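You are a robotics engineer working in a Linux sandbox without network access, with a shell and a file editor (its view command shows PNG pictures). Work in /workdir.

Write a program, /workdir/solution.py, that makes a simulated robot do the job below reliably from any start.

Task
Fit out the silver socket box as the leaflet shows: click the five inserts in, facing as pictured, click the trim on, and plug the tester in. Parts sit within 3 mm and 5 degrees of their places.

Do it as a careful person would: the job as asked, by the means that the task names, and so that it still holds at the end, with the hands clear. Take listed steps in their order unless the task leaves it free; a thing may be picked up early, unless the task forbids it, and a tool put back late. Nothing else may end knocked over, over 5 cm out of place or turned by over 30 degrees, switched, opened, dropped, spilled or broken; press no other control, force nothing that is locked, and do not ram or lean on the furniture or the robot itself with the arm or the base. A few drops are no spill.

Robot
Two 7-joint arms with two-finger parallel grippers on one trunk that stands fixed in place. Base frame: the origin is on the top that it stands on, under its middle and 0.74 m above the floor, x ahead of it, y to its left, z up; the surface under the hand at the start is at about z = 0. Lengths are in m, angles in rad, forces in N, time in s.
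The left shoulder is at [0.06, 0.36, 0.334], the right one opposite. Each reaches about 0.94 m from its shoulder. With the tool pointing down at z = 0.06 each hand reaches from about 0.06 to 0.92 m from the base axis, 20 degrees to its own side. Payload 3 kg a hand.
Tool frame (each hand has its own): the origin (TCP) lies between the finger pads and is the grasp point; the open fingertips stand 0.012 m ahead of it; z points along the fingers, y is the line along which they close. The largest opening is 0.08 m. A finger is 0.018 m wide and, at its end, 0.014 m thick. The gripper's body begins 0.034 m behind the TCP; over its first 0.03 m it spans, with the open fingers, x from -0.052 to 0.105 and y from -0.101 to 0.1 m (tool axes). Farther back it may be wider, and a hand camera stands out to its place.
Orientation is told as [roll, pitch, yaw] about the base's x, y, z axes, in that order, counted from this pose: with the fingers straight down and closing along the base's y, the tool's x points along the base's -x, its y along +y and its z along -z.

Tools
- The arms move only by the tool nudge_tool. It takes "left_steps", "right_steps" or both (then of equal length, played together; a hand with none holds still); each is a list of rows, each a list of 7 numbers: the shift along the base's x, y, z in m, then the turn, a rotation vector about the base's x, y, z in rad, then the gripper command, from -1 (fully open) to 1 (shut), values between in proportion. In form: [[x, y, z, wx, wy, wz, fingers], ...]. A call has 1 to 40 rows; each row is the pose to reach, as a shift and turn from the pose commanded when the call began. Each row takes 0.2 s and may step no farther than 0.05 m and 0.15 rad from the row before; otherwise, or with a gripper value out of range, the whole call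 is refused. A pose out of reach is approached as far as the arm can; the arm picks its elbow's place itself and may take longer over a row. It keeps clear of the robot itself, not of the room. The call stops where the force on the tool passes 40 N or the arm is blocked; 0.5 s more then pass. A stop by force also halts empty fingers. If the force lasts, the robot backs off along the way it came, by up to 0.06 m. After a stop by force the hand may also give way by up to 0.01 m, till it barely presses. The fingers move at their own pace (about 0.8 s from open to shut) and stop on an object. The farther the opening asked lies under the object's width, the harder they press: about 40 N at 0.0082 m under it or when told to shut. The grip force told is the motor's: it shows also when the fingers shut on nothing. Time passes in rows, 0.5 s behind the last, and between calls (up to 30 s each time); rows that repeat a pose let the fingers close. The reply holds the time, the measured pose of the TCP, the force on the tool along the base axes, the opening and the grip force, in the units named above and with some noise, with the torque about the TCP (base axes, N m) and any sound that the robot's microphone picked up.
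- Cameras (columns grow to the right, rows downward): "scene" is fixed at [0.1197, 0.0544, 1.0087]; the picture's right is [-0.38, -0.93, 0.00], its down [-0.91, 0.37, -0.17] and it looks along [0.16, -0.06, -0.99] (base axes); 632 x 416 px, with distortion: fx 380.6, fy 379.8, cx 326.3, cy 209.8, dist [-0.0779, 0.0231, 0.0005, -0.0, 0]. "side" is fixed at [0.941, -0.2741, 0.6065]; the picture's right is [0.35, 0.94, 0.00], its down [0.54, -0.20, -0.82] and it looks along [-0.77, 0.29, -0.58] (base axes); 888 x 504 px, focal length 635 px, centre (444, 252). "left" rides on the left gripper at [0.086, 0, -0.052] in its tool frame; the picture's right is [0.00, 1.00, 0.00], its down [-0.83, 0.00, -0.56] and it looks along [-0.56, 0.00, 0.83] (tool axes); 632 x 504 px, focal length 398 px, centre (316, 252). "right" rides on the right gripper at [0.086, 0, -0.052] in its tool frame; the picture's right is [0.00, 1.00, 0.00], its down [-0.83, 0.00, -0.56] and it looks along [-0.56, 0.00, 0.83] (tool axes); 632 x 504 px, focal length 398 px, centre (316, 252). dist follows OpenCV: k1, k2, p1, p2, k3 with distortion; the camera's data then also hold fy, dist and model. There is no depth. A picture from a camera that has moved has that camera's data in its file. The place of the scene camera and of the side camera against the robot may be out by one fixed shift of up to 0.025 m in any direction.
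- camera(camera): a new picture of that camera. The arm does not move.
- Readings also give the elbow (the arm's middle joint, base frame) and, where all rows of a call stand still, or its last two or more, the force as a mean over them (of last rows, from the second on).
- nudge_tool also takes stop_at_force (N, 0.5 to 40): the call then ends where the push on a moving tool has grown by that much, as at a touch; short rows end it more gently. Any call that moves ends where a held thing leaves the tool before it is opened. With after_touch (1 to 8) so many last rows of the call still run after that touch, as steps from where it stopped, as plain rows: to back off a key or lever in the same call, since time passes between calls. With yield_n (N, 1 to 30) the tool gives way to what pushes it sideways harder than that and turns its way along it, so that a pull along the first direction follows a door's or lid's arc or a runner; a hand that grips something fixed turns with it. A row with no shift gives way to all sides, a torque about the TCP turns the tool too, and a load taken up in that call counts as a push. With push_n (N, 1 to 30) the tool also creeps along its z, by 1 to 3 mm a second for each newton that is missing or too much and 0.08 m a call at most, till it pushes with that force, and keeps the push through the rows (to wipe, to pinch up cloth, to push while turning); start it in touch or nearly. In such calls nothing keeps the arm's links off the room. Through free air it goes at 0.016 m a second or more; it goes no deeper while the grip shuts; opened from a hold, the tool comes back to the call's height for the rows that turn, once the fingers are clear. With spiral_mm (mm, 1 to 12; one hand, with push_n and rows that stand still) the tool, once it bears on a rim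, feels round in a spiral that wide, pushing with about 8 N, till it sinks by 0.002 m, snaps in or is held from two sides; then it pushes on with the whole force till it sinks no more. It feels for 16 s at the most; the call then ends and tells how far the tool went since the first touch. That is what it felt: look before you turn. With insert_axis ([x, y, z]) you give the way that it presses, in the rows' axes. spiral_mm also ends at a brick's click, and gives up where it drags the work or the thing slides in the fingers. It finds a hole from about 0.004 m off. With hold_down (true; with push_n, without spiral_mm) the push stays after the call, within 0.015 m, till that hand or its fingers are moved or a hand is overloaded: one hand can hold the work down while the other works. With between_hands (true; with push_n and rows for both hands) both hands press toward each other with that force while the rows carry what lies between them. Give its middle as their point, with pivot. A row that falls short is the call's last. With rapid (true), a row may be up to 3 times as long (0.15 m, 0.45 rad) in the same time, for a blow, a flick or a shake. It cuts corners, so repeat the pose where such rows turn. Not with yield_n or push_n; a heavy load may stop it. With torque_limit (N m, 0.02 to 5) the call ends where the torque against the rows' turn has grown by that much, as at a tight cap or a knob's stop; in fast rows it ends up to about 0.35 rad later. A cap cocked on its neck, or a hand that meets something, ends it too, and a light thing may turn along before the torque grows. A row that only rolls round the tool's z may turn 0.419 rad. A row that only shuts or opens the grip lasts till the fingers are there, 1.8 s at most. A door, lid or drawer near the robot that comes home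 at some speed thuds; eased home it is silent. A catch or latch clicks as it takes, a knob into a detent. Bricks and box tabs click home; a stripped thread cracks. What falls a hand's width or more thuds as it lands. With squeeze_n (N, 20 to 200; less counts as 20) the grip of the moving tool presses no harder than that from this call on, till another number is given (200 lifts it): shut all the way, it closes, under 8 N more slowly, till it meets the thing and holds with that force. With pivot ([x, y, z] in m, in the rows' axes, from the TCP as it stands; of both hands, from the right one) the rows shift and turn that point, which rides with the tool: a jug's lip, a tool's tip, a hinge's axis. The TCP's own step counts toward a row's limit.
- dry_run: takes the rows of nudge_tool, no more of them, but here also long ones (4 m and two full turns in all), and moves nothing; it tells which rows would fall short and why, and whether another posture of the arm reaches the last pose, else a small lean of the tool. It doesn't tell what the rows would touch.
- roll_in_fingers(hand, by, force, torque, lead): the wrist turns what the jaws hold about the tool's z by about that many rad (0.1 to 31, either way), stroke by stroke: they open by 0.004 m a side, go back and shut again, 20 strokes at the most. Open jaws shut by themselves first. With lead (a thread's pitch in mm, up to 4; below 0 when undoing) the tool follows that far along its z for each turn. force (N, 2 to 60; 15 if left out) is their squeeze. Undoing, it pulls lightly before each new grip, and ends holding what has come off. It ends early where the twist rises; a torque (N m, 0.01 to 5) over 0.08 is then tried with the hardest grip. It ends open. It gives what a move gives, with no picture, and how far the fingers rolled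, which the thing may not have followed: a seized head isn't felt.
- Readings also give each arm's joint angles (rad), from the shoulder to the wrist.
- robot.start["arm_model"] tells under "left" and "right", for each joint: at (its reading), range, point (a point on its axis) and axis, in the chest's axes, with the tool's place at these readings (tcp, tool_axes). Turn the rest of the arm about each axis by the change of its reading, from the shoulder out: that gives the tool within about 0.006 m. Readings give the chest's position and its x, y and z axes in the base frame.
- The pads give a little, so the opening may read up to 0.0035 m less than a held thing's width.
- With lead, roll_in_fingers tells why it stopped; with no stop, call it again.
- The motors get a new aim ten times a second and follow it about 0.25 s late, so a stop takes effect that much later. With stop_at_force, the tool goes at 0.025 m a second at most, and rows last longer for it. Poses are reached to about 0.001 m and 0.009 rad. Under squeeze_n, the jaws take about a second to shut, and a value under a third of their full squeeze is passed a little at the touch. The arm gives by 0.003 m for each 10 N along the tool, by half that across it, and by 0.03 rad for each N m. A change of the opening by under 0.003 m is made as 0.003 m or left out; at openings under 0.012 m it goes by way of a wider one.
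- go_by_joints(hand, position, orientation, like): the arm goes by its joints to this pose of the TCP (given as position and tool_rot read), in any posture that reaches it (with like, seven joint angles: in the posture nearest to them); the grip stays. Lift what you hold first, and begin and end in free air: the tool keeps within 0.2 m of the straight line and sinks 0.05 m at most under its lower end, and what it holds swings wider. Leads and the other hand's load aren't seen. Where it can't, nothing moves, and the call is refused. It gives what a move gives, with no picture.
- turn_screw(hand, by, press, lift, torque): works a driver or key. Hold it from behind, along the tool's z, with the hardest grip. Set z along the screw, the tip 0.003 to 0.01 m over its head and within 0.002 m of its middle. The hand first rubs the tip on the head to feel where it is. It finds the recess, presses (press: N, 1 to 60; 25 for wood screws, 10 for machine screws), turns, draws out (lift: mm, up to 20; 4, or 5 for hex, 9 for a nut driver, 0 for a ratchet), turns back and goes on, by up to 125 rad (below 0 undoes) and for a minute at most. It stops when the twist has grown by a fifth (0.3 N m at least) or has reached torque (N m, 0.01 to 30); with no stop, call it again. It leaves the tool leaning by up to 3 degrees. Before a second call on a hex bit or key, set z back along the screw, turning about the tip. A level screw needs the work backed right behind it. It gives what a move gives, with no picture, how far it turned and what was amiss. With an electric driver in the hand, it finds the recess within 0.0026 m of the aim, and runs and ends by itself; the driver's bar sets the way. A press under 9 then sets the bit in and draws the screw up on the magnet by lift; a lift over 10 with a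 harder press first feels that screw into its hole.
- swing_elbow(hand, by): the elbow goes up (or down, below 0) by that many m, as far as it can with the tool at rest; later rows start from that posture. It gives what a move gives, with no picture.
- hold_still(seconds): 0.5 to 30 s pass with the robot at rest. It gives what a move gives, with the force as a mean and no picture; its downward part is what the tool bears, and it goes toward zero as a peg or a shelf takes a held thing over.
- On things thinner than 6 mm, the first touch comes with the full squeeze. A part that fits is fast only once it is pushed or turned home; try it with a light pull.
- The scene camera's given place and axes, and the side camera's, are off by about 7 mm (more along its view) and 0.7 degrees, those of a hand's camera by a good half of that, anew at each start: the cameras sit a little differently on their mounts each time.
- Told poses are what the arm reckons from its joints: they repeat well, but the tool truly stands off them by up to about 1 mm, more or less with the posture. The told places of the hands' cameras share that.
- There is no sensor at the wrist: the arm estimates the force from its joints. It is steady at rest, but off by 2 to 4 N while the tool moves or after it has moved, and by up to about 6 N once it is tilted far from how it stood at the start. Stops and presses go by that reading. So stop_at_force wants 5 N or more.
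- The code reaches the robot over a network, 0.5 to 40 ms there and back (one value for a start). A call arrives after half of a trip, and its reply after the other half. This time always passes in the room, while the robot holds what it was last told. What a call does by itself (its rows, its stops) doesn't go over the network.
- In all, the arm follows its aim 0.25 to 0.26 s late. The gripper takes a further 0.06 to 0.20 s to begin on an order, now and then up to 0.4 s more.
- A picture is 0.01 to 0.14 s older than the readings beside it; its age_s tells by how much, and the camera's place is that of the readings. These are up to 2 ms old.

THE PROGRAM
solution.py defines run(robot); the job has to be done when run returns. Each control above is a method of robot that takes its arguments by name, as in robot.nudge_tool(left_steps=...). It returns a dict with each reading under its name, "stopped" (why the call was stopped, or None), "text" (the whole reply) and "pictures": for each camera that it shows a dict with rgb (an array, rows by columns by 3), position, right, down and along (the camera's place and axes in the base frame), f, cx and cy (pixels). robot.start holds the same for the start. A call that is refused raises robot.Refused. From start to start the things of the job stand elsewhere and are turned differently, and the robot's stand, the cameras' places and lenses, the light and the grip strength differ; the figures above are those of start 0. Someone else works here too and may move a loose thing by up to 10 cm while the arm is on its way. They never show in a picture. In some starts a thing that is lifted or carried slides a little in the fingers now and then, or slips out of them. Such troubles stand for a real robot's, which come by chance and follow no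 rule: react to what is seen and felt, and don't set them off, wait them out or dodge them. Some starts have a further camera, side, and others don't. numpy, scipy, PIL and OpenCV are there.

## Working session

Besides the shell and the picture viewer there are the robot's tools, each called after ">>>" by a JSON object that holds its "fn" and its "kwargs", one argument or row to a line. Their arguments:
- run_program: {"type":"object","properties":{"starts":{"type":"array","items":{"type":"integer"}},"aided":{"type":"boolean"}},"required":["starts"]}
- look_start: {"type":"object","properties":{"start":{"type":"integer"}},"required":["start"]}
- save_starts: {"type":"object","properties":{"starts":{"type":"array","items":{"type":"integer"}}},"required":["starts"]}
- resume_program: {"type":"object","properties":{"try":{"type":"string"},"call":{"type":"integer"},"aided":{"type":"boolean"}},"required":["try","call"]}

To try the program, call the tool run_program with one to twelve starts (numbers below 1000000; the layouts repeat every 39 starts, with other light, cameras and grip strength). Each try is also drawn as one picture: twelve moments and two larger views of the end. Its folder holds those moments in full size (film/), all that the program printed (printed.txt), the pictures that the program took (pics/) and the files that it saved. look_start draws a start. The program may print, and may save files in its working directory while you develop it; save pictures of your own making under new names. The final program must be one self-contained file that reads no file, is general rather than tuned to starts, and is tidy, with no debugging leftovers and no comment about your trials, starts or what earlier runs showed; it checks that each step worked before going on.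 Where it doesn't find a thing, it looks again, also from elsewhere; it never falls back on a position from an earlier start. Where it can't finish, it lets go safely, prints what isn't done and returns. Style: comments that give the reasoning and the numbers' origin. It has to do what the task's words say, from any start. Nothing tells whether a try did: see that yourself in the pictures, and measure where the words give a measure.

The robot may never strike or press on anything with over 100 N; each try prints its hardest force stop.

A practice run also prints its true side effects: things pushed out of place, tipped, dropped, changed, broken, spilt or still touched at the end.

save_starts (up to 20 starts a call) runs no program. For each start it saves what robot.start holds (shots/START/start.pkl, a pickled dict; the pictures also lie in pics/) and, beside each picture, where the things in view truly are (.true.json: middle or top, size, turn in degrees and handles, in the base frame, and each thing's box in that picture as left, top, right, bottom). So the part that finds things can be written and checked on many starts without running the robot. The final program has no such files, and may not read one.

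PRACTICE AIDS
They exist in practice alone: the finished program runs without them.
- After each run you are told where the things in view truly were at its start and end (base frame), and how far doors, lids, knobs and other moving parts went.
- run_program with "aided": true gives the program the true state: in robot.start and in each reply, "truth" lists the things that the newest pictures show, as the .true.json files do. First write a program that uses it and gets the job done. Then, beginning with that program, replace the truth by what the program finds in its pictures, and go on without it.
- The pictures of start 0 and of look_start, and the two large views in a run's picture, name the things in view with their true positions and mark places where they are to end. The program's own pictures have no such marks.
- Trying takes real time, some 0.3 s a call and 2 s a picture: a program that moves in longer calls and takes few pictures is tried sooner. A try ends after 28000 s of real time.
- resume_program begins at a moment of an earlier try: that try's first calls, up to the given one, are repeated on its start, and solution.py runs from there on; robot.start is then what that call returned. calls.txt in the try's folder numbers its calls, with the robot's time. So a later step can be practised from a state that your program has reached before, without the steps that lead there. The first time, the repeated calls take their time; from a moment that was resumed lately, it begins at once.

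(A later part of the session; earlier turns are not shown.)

```bash
cd /workdir && cat dev/parts/a_head.py dev/parts/b_shapes.py dev/parts/f_body.py
```

```text
"""Fit out the socket box: five inserts, the trim frame, then the tester.

Every thing is known by its shape and is found by fitting that shape to the edges in the hand
cameras' pictures. A planner picks hand, grip and path against a model of the arms and of what
was seen. Each step is checked by sight and touch and is repeated where it did not take.

Poses are 4 x 4 matrices in the base frame; lengths are in m unless they are multiplied by MM.
"""
import copy
import itertools
from collections import namedtuple

import cv2
import numpy as np
from scipy.spatial.transform import Rotation

MM = 0.001
DEG = np.pi / 180
X, Y, Z = np.eye(3)
HANDS = ("left", "right")
SIDE = {"left": 1, "right": -1}
# The tool's axes at roll = pitch = yaw = 0, and the hand camera's place and view in them.
DOWN = np.diag([-1.0, 1.0, -1.0])
CAMERA_AT = np.array([0.086, 0, -0.052])
CAMERA_ALONG = np.array([-0.5625, 0, 0.8268])


# ---------------------------------------------------------------------------------- geometry

def turn(vector):
    return Rotation.from_rotvec(vector).as_matrix()


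def turn_vector(matrix):
    return Rotation.from_matrix(matrix).as_rotvec()


def unit(v):
    return v / np.maximum(np.linalg.norm(v, axis=-1, keepdims=True), 1e-12)


def pose_at(position=(0, 0, 0), axes=np.eye(3)):
    pose = np.eye(4)
    pose[:3, :3], pose[:3, 3] = axes, position
    return pose


def inverse(pose):
    return pose_at(-pose[:3, 3] @ pose[:3, :3], pose[:3, :3].T)


def shifted(pose, shift):
    return pose_at(pose[:3, 3] + shift, pose[:3, :3])


def backed(tool, distance):
    """The tool pose drawn back along its fingers."""
    return shifted(tool, -distance * tool[:3, 2])


def transform(pose, points):
    """Points (n x 3) under one pose or under a stack of poses."""
    return points @ np.swapaxes(pose[..., :3, :3], -1, -2) + pose[..., None, :3, 3]


def offset(start, end):
    """Shift and rotation vector, in base axes, that take one pose to another."""
    return np.r_[end[:3, 3] - start[:3, 3], turn_vector(end[:3, :3] @ start[:3, :3].T)]


def stepped(pose, step):
    return pose_at(pose[:3, 3] + step[:3], turn(step[3:]) @ pose[:3, :3])


def near(a, b, distance, angle):
    step = offset(a, b)
    return np.linalg.norm(step[:3]) <= distance and np.linalg.norm(step[3:]) <= angle


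def line(start, step, count):
    """Evenly spaced poses from just after start to start + step."""
    steps = np.outer(np.arange(1, count + 1) / count, step)
    poses = np.tile(start, (count, 1, 1))
    poses[:, :3, :3] = turn(steps[:, 3:]) @ start[:3, :3]
    poses[:, :3, 3] += steps[:, :3]
    return poses


def grid(*axes):
    return np.array(list(itertools.product(*axes)), float)


class Solids:
    """A set of cuboids, each given as (pose, low corner, high corner)."""

    def __init__(self, cuboids):
        self.cuboids = list(cuboids)
        self.axes = np.array([p[:3, :3] for p, _, _ in self.cuboids]).reshape(-1, 3, 3)
        self.middle = np.array([p[:3, 3] @ p[:3, :3] + np.add(lo, hi) / 2
                                for p, lo, hi in self.cuboids]).reshape(-1, 1, 3)
        self.half = np.array([np.subtract(hi, lo) / 2
                              for _, lo, hi in self.cuboids]).reshape(-1, 1, 3)

    def distance(self, points):
        """Signed distance from each point to the nearest cuboid."""
        flat = points.reshape(-1, 3).T
        nearest = np.full(flat.shape[1], np.inf)
        for axes, middle, half in zip(self.axes, self.middle, self.half):
            beyond = np.abs(axes.T @ flat - middle.T) - half.T
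            outside = np.sqrt((np.maximum(beyond, 0) ** 2).sum(0))
            nearest = np.minimum(nearest, outside + np.minimum(beyond.max(0), 0))
        return nearest.reshape(points.shape[:-1])

    def near(self, point, radius):
        """Only the cuboids within the radius of the point."""
        beyond = np.abs(point @ self.axes - self.middle[:, 0]) - self.half[:, 0]
        return Solids(itertools.compress(self.cuboids, beyond.max(1) < radius))

    def hide(self, points, eye):
        """Which points have a cuboid between them and the eye (the slab test)."""
        start = points @ self.axes - self.middle
        way = (eye - points) @ self.axes + 1e-12
        a, b = (-self.half - start) / way, (self.half - start) / way
        enter, leave = np.minimum(a, b).max(-1), np.maximum(a, b).min(-1)
        return ((enter < leave) & (leave > 0) & (enter < 1)).any(0)


# ------------------------------------------------------------------------------------ shapes
# Sizes are the parts' own, in mm. Each part's axes are those of the leaflet's view from above:
# x to the right, y away from the reader, z up.

# For each colour, the mix of red, green and blue that drops where an area of that colour ends.
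# The mixes for hues add up to nothing, so shadows on the grey bench leave no edge in them.
CHANNELS = {"light": (0.33, 0.33, 0.33), "dark": (-0.33, -0.33, -0.33), "red": (1, -0.5, -0.5),
            "green": (-0.7, 1, -0.3), "blue": (-0.7, -0.3, 1), "yellow": (0.6, 0.4, -1),
            "wood": (0.8, 0.2, -1), "metal": (0.33, 0.33, 0.33)}
COLOURS = list(CHANNELS)
MIXES = np.array(list(CHANNELS.values()), np.float32)
METAL = COLOURS.index("metal")      # mirrors its surroundings: its edges may rise or drop
# Hue and its tolerance (degrees), and the saturation from which on the colour is certain.
HUES = {"red": (0, 18, 0.4), "green": (140, 35, 0.35), "blue": (222, 20, 0.5),
        "yellow": (43, 12, 0.66), "wood": (32, 12, 0.3)}

# An OUTLINE shows only where the surface turns away from the camera; a BORDER parts two colours
# on one face; a STROKE is a thin printed line.
OUTLINE, BORDER, STROKE = range(3)
EDGE = np.dtype([("point", float, 3), ("along", float, 3), ("face", float, 3),
                 ("other", float, 3), ("radius", float), ("colour", int), ("kind", int),
                 ("detail", bool)])
PATCH = np.dtype([("point", float, 3), ("face", float, 3), ("colour", int)])


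def rectangle(x0, x1, y0, y1):
    return np.array([[x0, y0], [x1, y0], [x1, y1], [x0, y1]], float)


def circle(x, y, radius):
    count = int(np.clip(2 * radius, 8, 24))
    angles = np.arange(count) * 2 * np.pi / count
    return [x, y] + radius / np.cos(np.pi / count) * np.c_[np.cos(angles), np.sin(angles)]


class Shape:
    """A thing as cuboids (its bulk) and as sample points of its edges and colours (its look)."""

    def __init__(self, colour, spacing=4, ups=(Z,), twofold=True):
        self.colour, self.spacing = colour, spacing
        self.ups = ups                  # the own axes that can point up when it lies at rest
        self.twofold = twofold          # it is the same after half a turn about its z
        self.cuboids = []
        self.edges, self.patches = np.zeros(0, EDGE), np.zeros(0, PATCH)

    def edge(self, a, b, face, other, colour, kind=OUTLINE, radius=0.0, detail=False):
        a, b = np.array(a, float), np.array(b, float)
        count = max(1, int(np.linalg.norm(b - a) / self.spacing))
        self.edges = np.append(self.edges, np.array(
            [((a + (b - a) * k / (count + 1)) * MM, unit(b - a), face, other, radius * MM,
              COLOURS.index(colour), kind, detail) for k in range(1, count + 1)], EDGE))

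    def paint(self, points, face, colour):
        self.patches = np.append(self.patches, np.array(
            [(p * MM, face, COLOURS.index(colour)) for p in points], PATCH))

    def bulk(self, low, high):
        self.cuboids.append((np.multiply(low, MM), np.multiply(high, MM)))

    def walls(self, corners, bottom, top, colour, radius=0.0):
        """The outline of an upright prism; corners run anticlockwise, or clockwise for a hole."""
        normals = unit(np.cross(np.c_[np.roll(corners, -1, 0) - corners, np.zeros(4)], Z))
        for k, (a, b) in enumerate(zip(corners, np.roll(corners, -1, 0))):
            self.edge([*a, top], [*b, top], Z, normals[k], colour, radius=radius)
            self.edge([*a, bottom], [*b, bottom], -Z, normals[k], colour, radius=radius)
            if np.cross(normals[k - 1], normals[k])[2] > 0:
                self.edge([*a, bottom], [*a, top], normals[k - 1], normals[k], colour,
                          radius=radius)

    def block(self, low, high, colour, radius=0.0):
        self.bulk(low, high)
        a, b = np.add(low, radius), np.subtract(high, radius)
        self.walls(rectangle(a[0], b[0], a[1], b[1]), a[2], b[2], colour, radius)
        counts = np.maximum(1, np.subtract(high, low) // 8).astype(int)
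        spans = [lo + (hi - lo) * (np.arange(n) + 0.5) / n for lo, hi, n in zip(low, high, counts)]
        for axis in range(3):
            for sign, level in ((-1, low[axis]), (1, high[axis])):
                points = grid(*spans[:axis], [level], *spans[axis + 1:])
                self.paint(points, sign * np.eye(3)[axis], colour)

    def mark(self, corners, level, colour, kind=BORDER, proud=0.25):
        """Something printed on, or cut into, the top face."""
        level += proud
        for a, b in zip(corners, np.roll(corners, -1, 0)):
            outward = unit(np.cross([*(b - a), 0], Z))
            self.edge([*a, level], [*b, level], Z, outward, colour, kind, detail=True)
        if kind == BORDER:
            covered = [p["face"][2] > 0 and cv2.pointPolygonTest(
                corners.astype(np.float32), tuple(p["point"][:2] / MM), True) > -1
                for p in self.patches]
            self.patches = self.patches[~np.array(covered, bool)]

    def on_any_ground(self):
        """The same shape, with outlines that may be lighter or darker than what lies behind."""
        shape = copy.deepcopy(self)
        shape.edges["colour"][shape.edges["kind"] == OUTLINE] = METAL
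        return shape

    def placed(self, pose, grow=0.0):
        return [(pose, low - grow, high + grow) for low, high in self.cuboids]

    def corners(self):
        return np.vstack([grid(*zip(low, high)) for low, high in self.cuboids])

    def resting(self, place, axes, floor=0.0):
        """The pose with these axes whose lowest corner is on the floor."""
        return pose_at([*place[:2], floor - (self.corners() @ axes[2]).min()], axes)


def insert_shape(colour, marks, twofold=False):
    shape = Shape(colour, ups=(Z, X, -X, Y, -Y, -Z), twofold=twofold)
    shape.block((-22.5, -22.5, 10.9), (22.5, 22.5, 19), colour, radius=0.8)
    shape.block((-20.35, -20.35, -19), (20.35, 20.35, 10.9), "dark", radius=0.8)
    for corners, *look in marks:
        shape.mark(corners, 19, *look)
    return shape


def tester_shape():
    shape = Shape("yellow", ups=(Y, X, -Z))
    shape.block((-19.8, -17.8, -17.8), (19.8, 17.8, 17.55), "yellow", radius=4)
    for x in (-9.5, 9.5):
        shape.bulk((x - 2, -2, -37.5), (x + 2, 2, -17.5))
        for side, front in itertools.product((X, -X), (Y, -Y)):
            shape.edge((x, 0, -38), (x, 0, -17.5), side, front, "metal", radius=2, detail=True)
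        # Where the tips end tells best how the tester leans, so they count threefold.
        for side in (X, -X, Y, -Y) * 3:
            tip, along = np.array([x, 0, -35.5]), np.cross(side, Z)
            shape.edge(tip - along, tip + along, -Z, side, "metal", radius=2, detail=True)
    for x in (-9, 0, 9):
        shape.mark(circle(x, 0, 3), 17.5, "dark")
    return shape


PITCH = 52          # from bay to bay
BAYS = PITCH * np.arange(-2, 3)


def trim_shape():
    shape = Shape("dark", spacing=8)
    shape.walls(rectangle(-136, 136, -29, 29), -4, 4, "dark")
    for x in BAYS:
        shape.walls(rectangle(x - 23.2, x + 23.2, -23.2, 23.2)[::-1], -4, 4, "dark")
    for y in (-26.1, 26.1):
        shape.bulk((-136, y - 2.9, -4), (136, y + 2.9, 4))
        shape.paint(grid(np.linspace(-130, 130, 16), [y], [4]), Z, "dark")
    for x0, x1 in zip(np.r_[-136, BAYS + 23.2], np.r_[BAYS - 23.2, 136]):
        shape.bulk((x0, -23.2, -4), (x1, 23.2, 4))
        shape.paint(grid([(x0 + x1) / 2], [-12, 0, 12], [4]), Z, "dark")
    return shape


def box_shape():
    """Its origin is the middle of its top face."""
    shape = Shape("light", spacing=7)
    shape.bulk((-146, -30.5, -42), (146, 30.5, 0))
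    shape.bulk((-170, -12, -42), (170, 12, -36))
    for x in BAYS:
        shape.mark(rectangle(x - 20.75, x + 20.75, -20.75, 20.75), 0, "dark", proud=0)
    shape.paint(grid(np.linspace(-130, 130, 11), [-25, 25], [0]), Z, "light")
    shape.paint(grid(BAYS, [-8, 0, 8], [0]), Z, "dark")
    return shape


def stand_shape():
    shape = Shape("wood", spacing=5)
    shape.block((-30, -26, -12.5), (30, 26, 12.5), "wood")
    shape.mark(rectangle(-30, 30, -4.5, 4.5), 12.5, "dark", proud=0)
    return shape


def socket_marks(hole, ring):
    return [(circle(-9.5, 0, hole), "dark"), (circle(9.5, 0, hole), "dark"),
            (circle(0, 0, 18.15), ring, STROKE)]


INSERTS = ("red insert", "white insert", "black insert", "blue insert", "green insert")
SHAPES = {
    "red insert": insert_shape("red", [(circle(0, 6, 8), "light", BORDER, 1),
                                       (rectangle(-13.6, 13.6, -15.4, -9.9), "light")]),
    "white insert": insert_shape("light", socket_marks(3.2, "dark"), twofold=True),
    "black insert": insert_shape("dark", socket_marks(2.15, "light"), twofold=True),
    "blue insert": insert_shape("blue", [(rectangle(-16.7, -3.35, 3.8, 10.25), "light", STROKE),
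                                         (rectangle(3.35, 16.7, 3.8, 10.25), "light", STROKE),
                                         (rectangle(-4.4, 4.4, -10.85, -7.35), "light", STROKE)]),
    "green insert": insert_shape("green", [
        (rectangle(-14.1, 14.1, 9.8, 17.3), "light"),
        (np.array([[-7.1, 2.7], [-7.1, -9], [-3.1, -9], [-3.1, -13.2], [3.1, -13.2],
                   [3.1, -9], [7.1, -9], [7.1, 2.7]]), "dark")]),
    "tester": tester_shape(), "trim": trim_shape(), "box": box_shape(), "stand": stand_shape()}


def faces_shape():
    """The five fitted face plates as one thing, in the box's axes."""
    shape = Shape("light")
    for name, x in zip(INSERTS, BAYS):
        shape.bulk((x - 22.5, -22.5, 0), (x + 22.5, 22.5, 8))
        for key in ("edges", "patches"):
            samples = getattr(SHAPES[name], key).copy()
            samples["point"] += np.multiply((x, 0, -11), MM)
            setattr(shape, key, np.append(getattr(shape, key), samples[samples["point"][:, 2] > 0]))
    return shape


SHAPES["faces"] = faces_shape()
# How far each part goes into or onto its seat, and its points that have to find the way in.
DEPTH = {**dict.fromkeys(INSERTS, 30 * MM), "trim": 8 * MM, "tester": 20 * MM}
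LEADING = {**dict.fromkeys(INSERTS, MM * grid((-20, 20), (-20, 20), [-19])),
           "trim": MM * grid((-104, 104), [0], [-4]), "tester": MM * grid((-9.5, 9.5), [0], [-37.5])}
BOX_TOP = 42 * MM
REST_TOP = 12 * MM              # of the wooden rest on which the trim is laid out
FACE_TOP = BOX_TOP + 8 * MM     # face plates and trim are equally thick and lie on the box
FACING = turn(-90 * DEG * Z)    # the leaflet's axes for a reader who stands where the robot does

# The leaflet is an A3 board that leans back at 62 degrees. It is located, as an obstacle, by its
# step numbers and drawings: mm to the right of its middle and up from its foot.
LEAN = turn(62 * DEG * X)
INK = MM * np.array(
    [(x, 259, 0) for x in (-190, -110, -53, -30, 50, 106, 130, 187)]
    + [(x, 204, 0) for x in (-157, -77, 82, 163)]
    + [(x, 126, 0) for x in (-190, -132, -110, -29, 29)]
    + [(-157, 66, 0), (4, 69, 0), (61, 77, 0), (86, 73, 0), (111, 68, 0)]
    + [(x, 67, 0) for x in (141, 166, 191)]) @ LEAN.T


# ------------------------------------------------------------------------------------ motion

OPEN = 0.08
FINGERTIP = 0.012       # how far the fingers reach past the TCP


class Trouble(Exception):
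    """A step did not come off."""


class Body:
    """The robot's controls in terms of tool poses, and its newest readings."""

    def __init__(self, robot):
        self.robot, self.reading = robot, robot.start
        self.cameras = {
            hand: Camera(inverse(self.tool(hand)) @ told_pose(robot.start["pictures"][hand]))
            for hand in HANDS}
        self.asked_gap = {hand: OPEN for hand in HANDS}
        self.clicks = 0

    def tool(self, hand):
        axes = Rotation.from_euler("xyz", self.reading[hand + "_tool_rot"]).as_matrix()
        return pose_at(self.reading[hand + "_position"], axes @ DOWN)

    def joints(self, hand):
        return np.array(self.reading[hand + "_joint angles"])

    def gap(self, hand):
        return self.reading[hand + "_finger_gap"]

    def force(self, hand):
        return np.array(self.reading[hand + "_wrist_force"])

    def picture(self, hand):
        picture = self.robot.camera(camera=hand)["pictures"][hand]
        return View(picture, self.cameras[hand], self.gap(hand))

    def _note(self, reply):
        self.reading = reply
        self.clicks += any(sound in str(reply.get("heard")) for sound in ("snap", "click"))
        return not reply["stopped"]

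    def rows(self, hand, steps, **options):
        """Play shifts and turns from the commanded pose; whether they ran to their end."""
        fingers = float(np.clip(1 - 2 * self.asked_gap[hand] / OPEN, -1, 1))
        rows = [[*map(float, step), fingers] for step in steps]
        return self._note(self.robot.nudge_tool(**{hand + "_steps": rows}, **options))

    def move(self, hand, poses, pace=0.03, **options):
        """Go through the poses by at most pace a row; whether the last one was reached."""
        way = [self.tool(hand)]
        for pose in poses:
            step = offset(way[-1], pose)
            count = max(np.linalg.norm(step[:3]) / pace, np.linalg.norm(step[3:]) / 0.11)
            way += list(line(way[-1], step, int(count) + 1))
        while len(way) > 1:
            # A call takes 40 rows, and its turn has to stay under a half turn to be unambiguous.
            steps = list(itertools.takewhile(lambda step: np.linalg.norm(step[3:]) < 2.9,
                                             (offset(self.tool(hand), pose) for pose in way[1:41])))
            way = way[len(steps):]
            if not (self.rows(hand, steps, **options) and near(self.tool(hand), way[0], 4 * MM, 2 * DEG)):
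                return False
        return True

    def settle(self, hand, pose, points):
        """Correct the tool until points that ride on it are over their places for the pose.

        A move ends up to 1 mm and 0.009 rad off. The joints stick and then jump, so each
        correction takes only half of what is left."""
        for _ in range(6):
            miss = transform(pose, points) - transform(self.tool(hand), points)
            if self.reading["stopped"] or np.abs(miss[:, :2]).max() < 0.35 * MM:
                break
            self.rows(hand, [offset(self.tool(hand), pose) * [0.5, 0.5, 0, 0.5, 0.5, 0.5]])

    def lower(self, hand, height, force, pace=1.2 * MM):
        """Go straight down until the height or the force is reached."""
        tool = self.tool(hand)
        return self.move(hand, [shifted(tool, (height - tool[2, 3]) * Z)], pace, stop_at_force=force)

    def withdraw(self, hand, distance):
        """Draw the tool back along its fingers; a jolt just before may stop the first tries."""
        pose = backed(self.tool(hand), distance)
        return any(self.move(hand, [pose], 0.01, stop_at_force=15) for _ in range(4))

    def set_gap(self, hand, gap):
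        if abs(gap - self.asked_gap[hand]) > MM:
            self.asked_gap[hand] = gap
            # The fingers may start up to 0.6 s late: the repeated rows wait for them.
            self.rows(hand, np.zeros((3, 6)))

    def go(self, hand, tool, posture):
        try:
            return self._note(self.robot.go_by_joints(
                hand=hand, position=tool[:3, 3].tolist(), like=posture.tolist(),
                orientation=Rotation.from_matrix(tool[:3, :3] @ DOWN).as_euler("xyz").tolist()))
        except self.robot.Refused:
            return False
```

```bash
cd /workdir && cat dev/parts/g_job.py
```

```text
# --------------------------------------------------------------------------------------- job

PARTS = (*INSERTS, "trim", "tester")    # in the leaflet's order
SURE = 0.55             # agreement from which on a fit is believed; clutter stays under 0.45


class Scout:
    """Moves the empty hands about and keeps the bench's map true to what they see."""

    def __init__(self, robot):
        self.body = Body(robot)
        chest = pose_at(robot.start["chest position"], np.array(robot.start["chest axes"]).T)
        self.arms = {hand: Arm(robot.start["arm_model"][hand], chest) for hand in HANDS}
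        self.bench = Bench([arm.shoulder for arm in self.arms.values()])
        self.planner = Planner(self.arms, self.bench)
        self.fitted = []
        self.lost = {}          # things that are not where they were, and their last poses

    def fold(self):
        """Leave the start: straight up to 0.15 m over the leaflet's top, then to the sides."""
        for hand in HANDS:
            tool = self.body.tool(hand)
            self.body.move(hand, [shifted(tool, max(0.42 - tool[2, 3], 0) * Z)])
        for hand in HANDS * 2:
            if not self.parked(hand):
                self.body.go(hand, self.arms[hand].pose(PARK), PARK)

    def parked(self, hand):
        return np.abs(self.body.joints(hand) - PARK).max() < 0.15

    def park(self, hand):
        if not self.parked(hand):
            self._follow(hand, PARK)

    def travel(self, hand, posture):
        self.park(HANDS[hand == "left"])
        self._follow(hand, posture)

    def _follow(self, hand, posture):
        body, arm = self.body, self.arms[hand]
        # Short legs leave the robot no choice of another way; where it refuses, shorter ones follow.
        for leg in (1.2, 0.6, 0.3):
            path = self.planner.joint_path(hand, body.joints(hand), posture, body.gap(hand))
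            if path is None:
                body.withdraw(hand, 0.02)
                continue
            stops = [q for a, b in zip([body.joints(hand), *path], path)
                     for q in np.linspace(a, b, int(np.abs(b - a)[:6].max() / leg) + 2)[1:]]
            if all(body.go(hand, arm.pose(q), q) for q in stops):
                return
            if body.reading["stopped"]:
                break
        self.planner.refused[hand].append(posture)
        raise Trouble(f"the {hand} arm found no way")

    def stand_at(self, tools, hands=HANDS, back=0.0):
        """Bring an open hand to, or that far short of, one of the tool poses; early ones first."""
        solids = self.bench.solids()
        tools = [tool for tool in tools if clearance(solids, tool, PALM) > 4 * MM
                 and clearance(solids, backed(tool, back), hand_balls(OPEN)) > AMPLE]
        stances = [stance for hand in hands
                   for stance in self.planner.stances(hand, tools, self.body.joints(hand), back)]
        if not stances:
            raise Trouble("no arm can stand there")
        stance = min(stances, key=lambda s: s.cost + 0.5 * self.parked(s.hand) + 0.02 * s.index)
        self.travel(stance.hand, stance.posture)
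        self.body.set_gap(stance.hand, OPEN)
        return stance.hand

    def look_at(self, target, distance, yaws, slant, hands=HANDS):
        tools = [looking(target, distance, yaw * DEG, slant * DEG) for yaw in yaws]
        return self.body.picture(self.stand_at(tools, hands))

    def tour(self, places, distance):
        """Pictures of each place from two sides, as far as the arms get there."""
        tall = Solids(self.bench.trunk)
        for place in places:
            tools = [looking(place, distance, yaw * DEG, slant * DEG)
                     for slant in (20, 5, 35) for yaw in range(0, 360, 45)]
            tools = [t for t in tools if not tall.hide(place[None], transform(t, CAMERA_AT[None])[0])]
            for _ in range(2):
                try:
                    view = self.body.picture(self.stand_at(tools))
                except Trouble:
                    continue
                tools = [tool for tool in tools if tool[:3, 1] @ view.tool[:3, 1] < 0.3]
                yield view

    def wider_tour(self):
        """From 0.42 m a picture takes in half a metre or more; the bench is 1.2 m by 0.9 m."""
        middle = self.bench.poses["box"][1, 3] if "box" in self.bench.poses else 0
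        return self.tour(grid((0.14, 0.42), middle + np.array([0, 0.33, -0.33]), [0.04]), 0.42)

    def survey(self):
        """Find everything from above, and true the hand cameras on the empty box."""
        bench, views = self.bench, []
        for hand, side in SIDE.items():
            for target, distance, slant in (((0.28, 0.22 * side, 0), 0.5, 0),
                                            ((0.5, 0.1 * side, 0), 0.55, 22)):
                views.append(self.look_at(np.array(target), distance, [0], slant, [hand]))
        bench.leaflet = find_leaflet(views[1::2]).pose
        turns = [turn(yaw * DEG * Z) @ FACING for yaw in range(-30, 31, 2)]
        for batch in itertools.chain([views], ([view] for view in self.wider_tour())):
            box = find_long(batch, SHAPES["box"], turns, bench.things())
            if box.score > SURE:
                break
        else:
            raise Trouble("the socket box is nowhere to be seen")
        bench.poses["box"] = box.pose
        for hand in reversed(HANDS):
            self.true_camera(hand)
        for name in ("trim", "stand", "tester", *sorted(INSERTS, key=lambda n: "black" in n)):
            fit = best_of(find(name, view, bench.things(), False) for view in views)
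            if fit.score > SURE:
                bench.poses[name] = fit.pose
            else:
                self.lost[name] = None if fit.score < 0.35 else fit.pose
        self.seek_lost()
        if "trim" in bench.poses:
            bench.rest = shifted(bench.poses["trim"], -bench.poses["trim"][2, 3] * Z)

    def true_camera(self, hand):
        views, box = [], self.bench.poses["box"]
        for yaws in ((90, 75, 60), (0, 15, -15), (-90, -75, -60)):
            try:
                views.append(self.look_at(box[:3, 3], 0.19, yaws, 30, [hand]))
            except Trouble:
                continue
        fit = calibrate(views, box) if len(views) > 1 else NOTHING
        if fit.score < SURE:
            raise Trouble(f"the {hand} camera could not be trued on the box")
        self.bench.poses["box"] = fit.pose

    def lose(self, name):
        self.lost[name] = self.bench.poses.pop(name, None)

    def seek_lost(self):
        """Look for each lost thing about where it was, then all over the bench."""
        for name, last in list(self.lost.items()):
            nearby = () if last is None else self.tour([np.r_[last[:2, 3], 0.04]], 0.3)
            pose = self.seek(name, nearby)
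            pose = self.seek(name, self.wider_tour()) if pose is None else pose
            del self.lost[name]
            if pose is not None:
                self.bench.poses[name] = pose

    def seek(self, name, tour):
        """The pose in which a tour shows a thing, or None. Odd finds get a closer look."""
        shape, others, views = SHAPES[name], self.bench.things(name), []
        for view in tour:
            views.append(view)
            fit = best_of([find(name, view, others, False)]
                          + [refit(view, shape, pose, others) for pose in self.bench.sockets(name)])
            if fit.score > 0.7:
                return fit.pose
        fits = [find(name, view, others, True) for view in views]
        fits += [refit(view, shape, pose, others) for view in views for pose in self.bench.sockets(name)]
        fits = sorted((fit for fit in fits if fit.score > 0.35), key=lambda fit: -fit.score)
        for fit in distinct(fits, 4):
            close = list(self.tour([fit.pose[:3, 3]], 0.3 if name == "trim" else 0.19))
            fit = confirm(close, shape, fit.pose, others)
            if fit.score > 0.5:
                return fit.pose
        return None

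    def glance(self, hand, target):
        """Check the loose things that the hand sees well against the map."""
        view, bench = self.body.picture(hand), self.bench
        for name, pose in list(bench.poses.items()):
            shape, others = SHAPES[name], bench.things(name)
            if (name in ("box", *self.fitted) or np.linalg.norm(pose[:3, 3] - view.eye) > 0.32
                    or colour_agreement([view], shape, pose, others)[1] < 0.5):
                continue
            fit = refit(view, shape, pose, others)
            if fit.score < SURE:
                fit = best_of([fit, find(name, view, others, False)])
            if fit.score > SURE:
                bench.poses[name] = fit.pose
            elif fit.score < (0.45 if name == target else 0.35):
                self.lose(name)


class Fitter(Scout):
    """Takes the parts to their seats and presses them home."""

    def fit(self, name):
        """Bring one part home, starting afresh from what is seen whenever a step fails."""
        barred, clicks, misses = [], self.body.clicks, 0
        for _ in range(24):
            try:
                self.seek_lost()
                if name not in self.bench.poses:
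                    misses += 1
                    if misses > 2:
                        break
                    self.lose(name)
                elif self.entered(name):
                    self.press(name, clicks)
                    self.fitted.append(name)
                    return
                else:
                    self.transfer(name, self.approach(name, barred))
                    barred.clear()
            except Trouble as trouble:
                print(f"{name}: {trouble}")
        raise Trouble(f"the {name} could not be " + ("found" if misses > 2 else "fitted"))

    def entered(self, name, height=None):
        """Whether the part stands in its seat the right way round, at most that much proud."""
        pose = self.bench.poses[name]
        for goal in self.planner.seats(name):
            step = offset(goal.pose, pose)
            if (np.hypot(*step[:2]) < 3 * MM and np.linalg.norm(step[3:]) < 5 * DEG
                    and step[2] < (height or DEPTH[name] - 1.5 * MM)):
                return True
        return False

    def approach(self, name, barred):
        """Plan a move, stand off the part and make sure that the plan still holds.

        The grip is barred, so that another one is tried should this move fail."""
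        bench, pose = self.bench, self.bench.poses[name]
        plan = self.planner.next_move(name, {h: self.body.joints(h) for h in HANDS}, barred)
        if plan is None:
            barred.clear()
            self.lose(name)
            raise Trouble("no way to take it")
        barred.append((plan.hand, pose @ plan.grip.hold))
        self.travel(plan.hand, plan.posture)
        self.body.set_gap(plan.hand, OPEN)
        self.glance(plan.hand, name)
        if self.lost or not near(pose, bench.poses[name], 6 * MM, 6 * DEG):
            raise Trouble("things do not lie as they did")
        grip = next(self.planner.takeable(name, bench.poses[name], [plan.grip], SCANT), None)
        if grip is None:
            raise Trouble("the fingers have less room than it seemed")
        return plan._replace(grip=grip)

    def transfer(self, name, plan):
        """One move of a part in one grip. If it fails on the way, the part goes back."""
        body, poses = self.body, self.bench.poses
        hand, grip, trail = plan.hand, plan.grip, []
        try:
            self.straddle(hand, poses[name] @ grip.hold, grip)
            grip = self.between_pads(name, hand, grip)[0]
            if not near(grip.hold, plan.grip.hold, 5 * MM, 4 * DEG):
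                raise Trouble("it does not lie as it did")
            way = self.planner.carry(hand, name, grip, body.tool(hand), body.joints(hand),
                                     [self.end(name, grip, plan.goal)], SCANT)
            if way is None:
                raise Trouble("no way to carry it")
            self.close(hand, grip)
            self.haul(hand, grip, way[2], trail)
            grip = (self.insert if plan.goal.slack else self.put_down)(name, hand, grip, plan.goal)
            poses[name] = body.tool(hand) @ inverse(grip.hold)
        except Trouble:
            if self.holds(hand, grip):
                body.move(hand, trail[:0:-1], 0.02)
            if self.holds(hand, grip):
                body.move(hand, trail[:1], 0.003, stop_at_force=8)
            if trail:
                poses[name] = body.tool(hand) @ inverse(grip.hold)
            self.lose(name)
            raise
        finally:
            self.let_go(hand, grip)

    def holds(self, hand, grip):
        """The pads give by up to 3.5 mm."""
        return self.body.asked_gap[hand] == 0 and -4 * MM < self.body.gap(hand) - grip.width < 2 * MM

    def straddle(self, hand, take, grip):
        body = self.body
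        body.set_gap(hand, grip.opening)
        if not (body.move(hand, [backed(take, 0.035)], 0.005, stop_at_force=10)
                and body.move(hand, [take], 0.003, stop_at_force=8)):
            raise Trouble("the fingers did not get round it")

    def close(self, hand, grip):
        self.body.set_gap(hand, 0)
        if not self.holds(hand, grip):
            raise Trouble("the fingers did not close on it")

    def check_held(self, hand, grip):
        if not self.holds(hand, grip):
            raise Trouble("it left the fingers")

    def between_pads(self, name, hand, grip):
        """The grip as a new picture shows it, since parts slide in the fingers; and the picture."""
        view = self.body.picture(hand)
        fit = find_held(view, SHAPES[name], grip.hold, self.holds(hand, grip))
        if fit.score < 0.35:
            raise Trouble("it cannot be made out between the fingers")
        return grip._replace(hold=inverse(fit.pose) @ view.tool), view

    def haul(self, hand, grip, path, trail):
        """Carry along the path, and add to the trail as much of it as was gone."""
        for _ in range(3):
            rest = path[len(trail):]
            arrived = self.body.move(hand, rest, 0.02)
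            misses = [np.linalg.norm(offset(self.body.tool(hand), pose) * PACES) for pose in rest]
            trail += list(rest[:len(rest) if arrived else np.argmin(misses)])
            self.check_held(hand, grip)
            if arrived:
                return
            if self.body.reading["stopped"]:
                break
        raise Trouble("the arm did not get there")

    def end(self, name, grip, goal):
        ends = self.planner.ends(name, grip, [goal], SCANT)
        if not ends:
            raise Trouble("held like this it cannot be let go")
        return ends[0]

    def aimed(self, name, goal, view, part):
        """The seat as it shows in the same picture as the held part, so that errors cancel."""
        bench = self.bench
        mark = {"trim": "faces", "tester": "white insert"}.get(name, "box")
        guess = bench.poses["white insert" if name == "tester" else "box"]
        around = bench.things(name, "box", *(() if name in INSERTS else PARTS))
        seen = refine([view], SHAPES[mark], guess, around + SHAPES[name].placed(part, MM), FIXED).pose
        return goal._replace(pose=seen @ inverse(guess) @ goal.pose)

    def put_down(self, name, hand, grip, goal):
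        """Lower the held part until it stands. Gives the grip as last seen."""
        body, grip = self.body, self.between_pads(name, hand, grip)[0]
        release = self.end(name, grip, goal)[2]
        if body.move(hand, [shifted(release, 0.03 * Z)], 0.005, stop_at_force=8):
            body.move(hand, [release], 0.002, stop_at_force=6)
        self.check_held(hand, grip)
        if not near(body.tool(hand), release, 4 * MM, 3 * DEG):
            raise Trouble("it could not be set down")
        return grip

    def insert(self, name, hand, grip, goal):
        """Lower the held part into its seat until it can be let go. Gives the grip as last seen."""
        body = self.body
        for _ in range(3):
            for _ in range(2):
                grip, view = self.between_pads(name, hand, grip)
                seat = self.aimed(name, goal, view, view.tool @ inverse(grip.hold))
                release = self.end(name, grip, goal)[2][2, 3]
                mouth = shifted(seat.pose @ grip.hold, DEPTH[name] * Z)
                poised = shifted(mouth, 3 * MM * Z)
                if not near(body.tool(hand), poised, 1.5 * MM, DEG):
                    body.move(hand, [poised], 4 * MM, stop_at_force=8)
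                self.check_held(hand, grip)
            body.settle(hand, poised, transform(inverse(grip.hold), LEADING[name]))
            guided = mouth[2, 3] - max(DEPTH[name] / 4, 3.5 * MM)
            self.check_held(hand, grip)
            body.lower(hand, release, 10)
            if self.holds(hand, grip) and body.tool(hand)[2, 3] > guided:
                # It stands on the rim: seats have only about 0.5 mm of play.
                body.rows(hand, np.zeros((2, 6)), push_n=10, spiral_mm=3, insert_axis=[0, 0, -1])
            self.check_held(hand, grip)
            if body.tool(hand)[2, 3] < guided:
                return grip
            body.move(hand, [shifted(body.tool(hand), 0.015 * Z)], 0.005)
            self.check_held(hand, grip)
        raise Trouble("it does not enter its seat")

    def let_go(self, hand, grip):
        body = self.body
        if body.asked_gap[hand] == 0:
            body.set_gap(hand, min(max(body.gap(hand), grip.width) + 8 * MM, OPEN))
        body.withdraw(hand, 0.06)

    def press(self, name, clicks):
        """Push a part home that has entered its seat, and see that it is.

        It is pushed in the grip: under flat fingertips the arm would hit the stop hard when the
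        clips let it in."""
        body, bench, seat = self.body, self.bench, self.bench.seat(name)
        choices = pushing_grips(name)
        above = 0.06 + max(bench.poses[name][2, 3] - seat[2, 3], 0)
        hand = self.stand_at([seat @ grip.hold for grip in choices], back=above)
        grip = min(choices, key=lambda g: np.linalg.norm(offset(body.tool(hand), seat @ g.hold)))
        self.check_seated(name, body.picture(hand), DEPTH[name] - 1.5 * MM)
        # Before it clicks, a part rests at least 1 mm proud.
        take = shifted(seat @ grip.hold, max(bench.poses[name][2, 3] - seat[2, 3], MM) * Z)
        try:
            self.straddle(hand, take, grip)
            self.close(hand, grip)
            # Push fits take up to 25 N, and the reading may be 4 N off.
            for force in (31, 36):
                self.push(hand, seat @ grip.hold, force)
                if body.clicks > clicks:
                    break
            else:
                self.try_pull(hand)
                self.push(hand, seat @ grip.hold, force)
        finally:
            self.let_go(hand, grip)
        distance = 0.26 if name == "trim" else 0.17
        self.check_seated(name, self.look_at(seat[:3, 3], distance, range(0, 360, 45), 30), 2 * MM)
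        bench.poses[name] = seat

    def push(self, hand, home, force):
        """Bear down slowly up to the force; the arm gives by 3 to 4 mm for each 10 N."""
        tool = self.body.tool(hand)
        aim = shifted(tool, (home[2, 3] - tool[2, 3] - force * 0.45 * MM) * Z)
        self.body.move(hand, [aim], 0.5 * MM, stop_at_force=force)
        if not self.body.reading["stopped"]:
            self.body.rows(hand, [offset(aim, self.body.tool(hand)) * [0, 0, 1, 0, 0, 0]])

    def try_pull(self, hand):
        """A part that is fast holds the hand back, with 7 N at the most."""
        height = self.body.tool(hand)[2, 3]
        self.body.rows(hand, np.outer((0.7, 1.4, 2), np.r_[MM * Z, 0, 0, 0]))
        if self.body.tool(hand)[2, 3] > height + 0.7 * MM:
            raise Trouble("it has not clicked in")

    def check_seated(self, name, view, height):
        bench = self.bench
        fit = best_of(refit(view, SHAPES[name], guess, bench.things(name))
                      for guess in (bench.seat(name), bench.poses[name]))
        bench.poses[name] = fit.pose
        if fit.score < 0.4 or not self.entered(name, height):
            self.lose(name)
            raise Trouble("it does not sit in its place")


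def run(robot):
    fitter = Fitter(robot)
    try:
        fitter.fold()
        fitter.survey()
        for name in PARTS:
            fitter.fit(name)
    except Trouble as trouble:
        print(f"Stopped: {trouble}.")
    for hand in HANDS:
        try:
            fitter.park(hand)
        except Trouble as trouble:
            print(f"Not parked: {trouble}.")
    missing = [name for name in PARTS if name not in fitter.fitted]
    print("Not fitted: " + ", ".join(missing) if missing else "All parts are fitted.")
```

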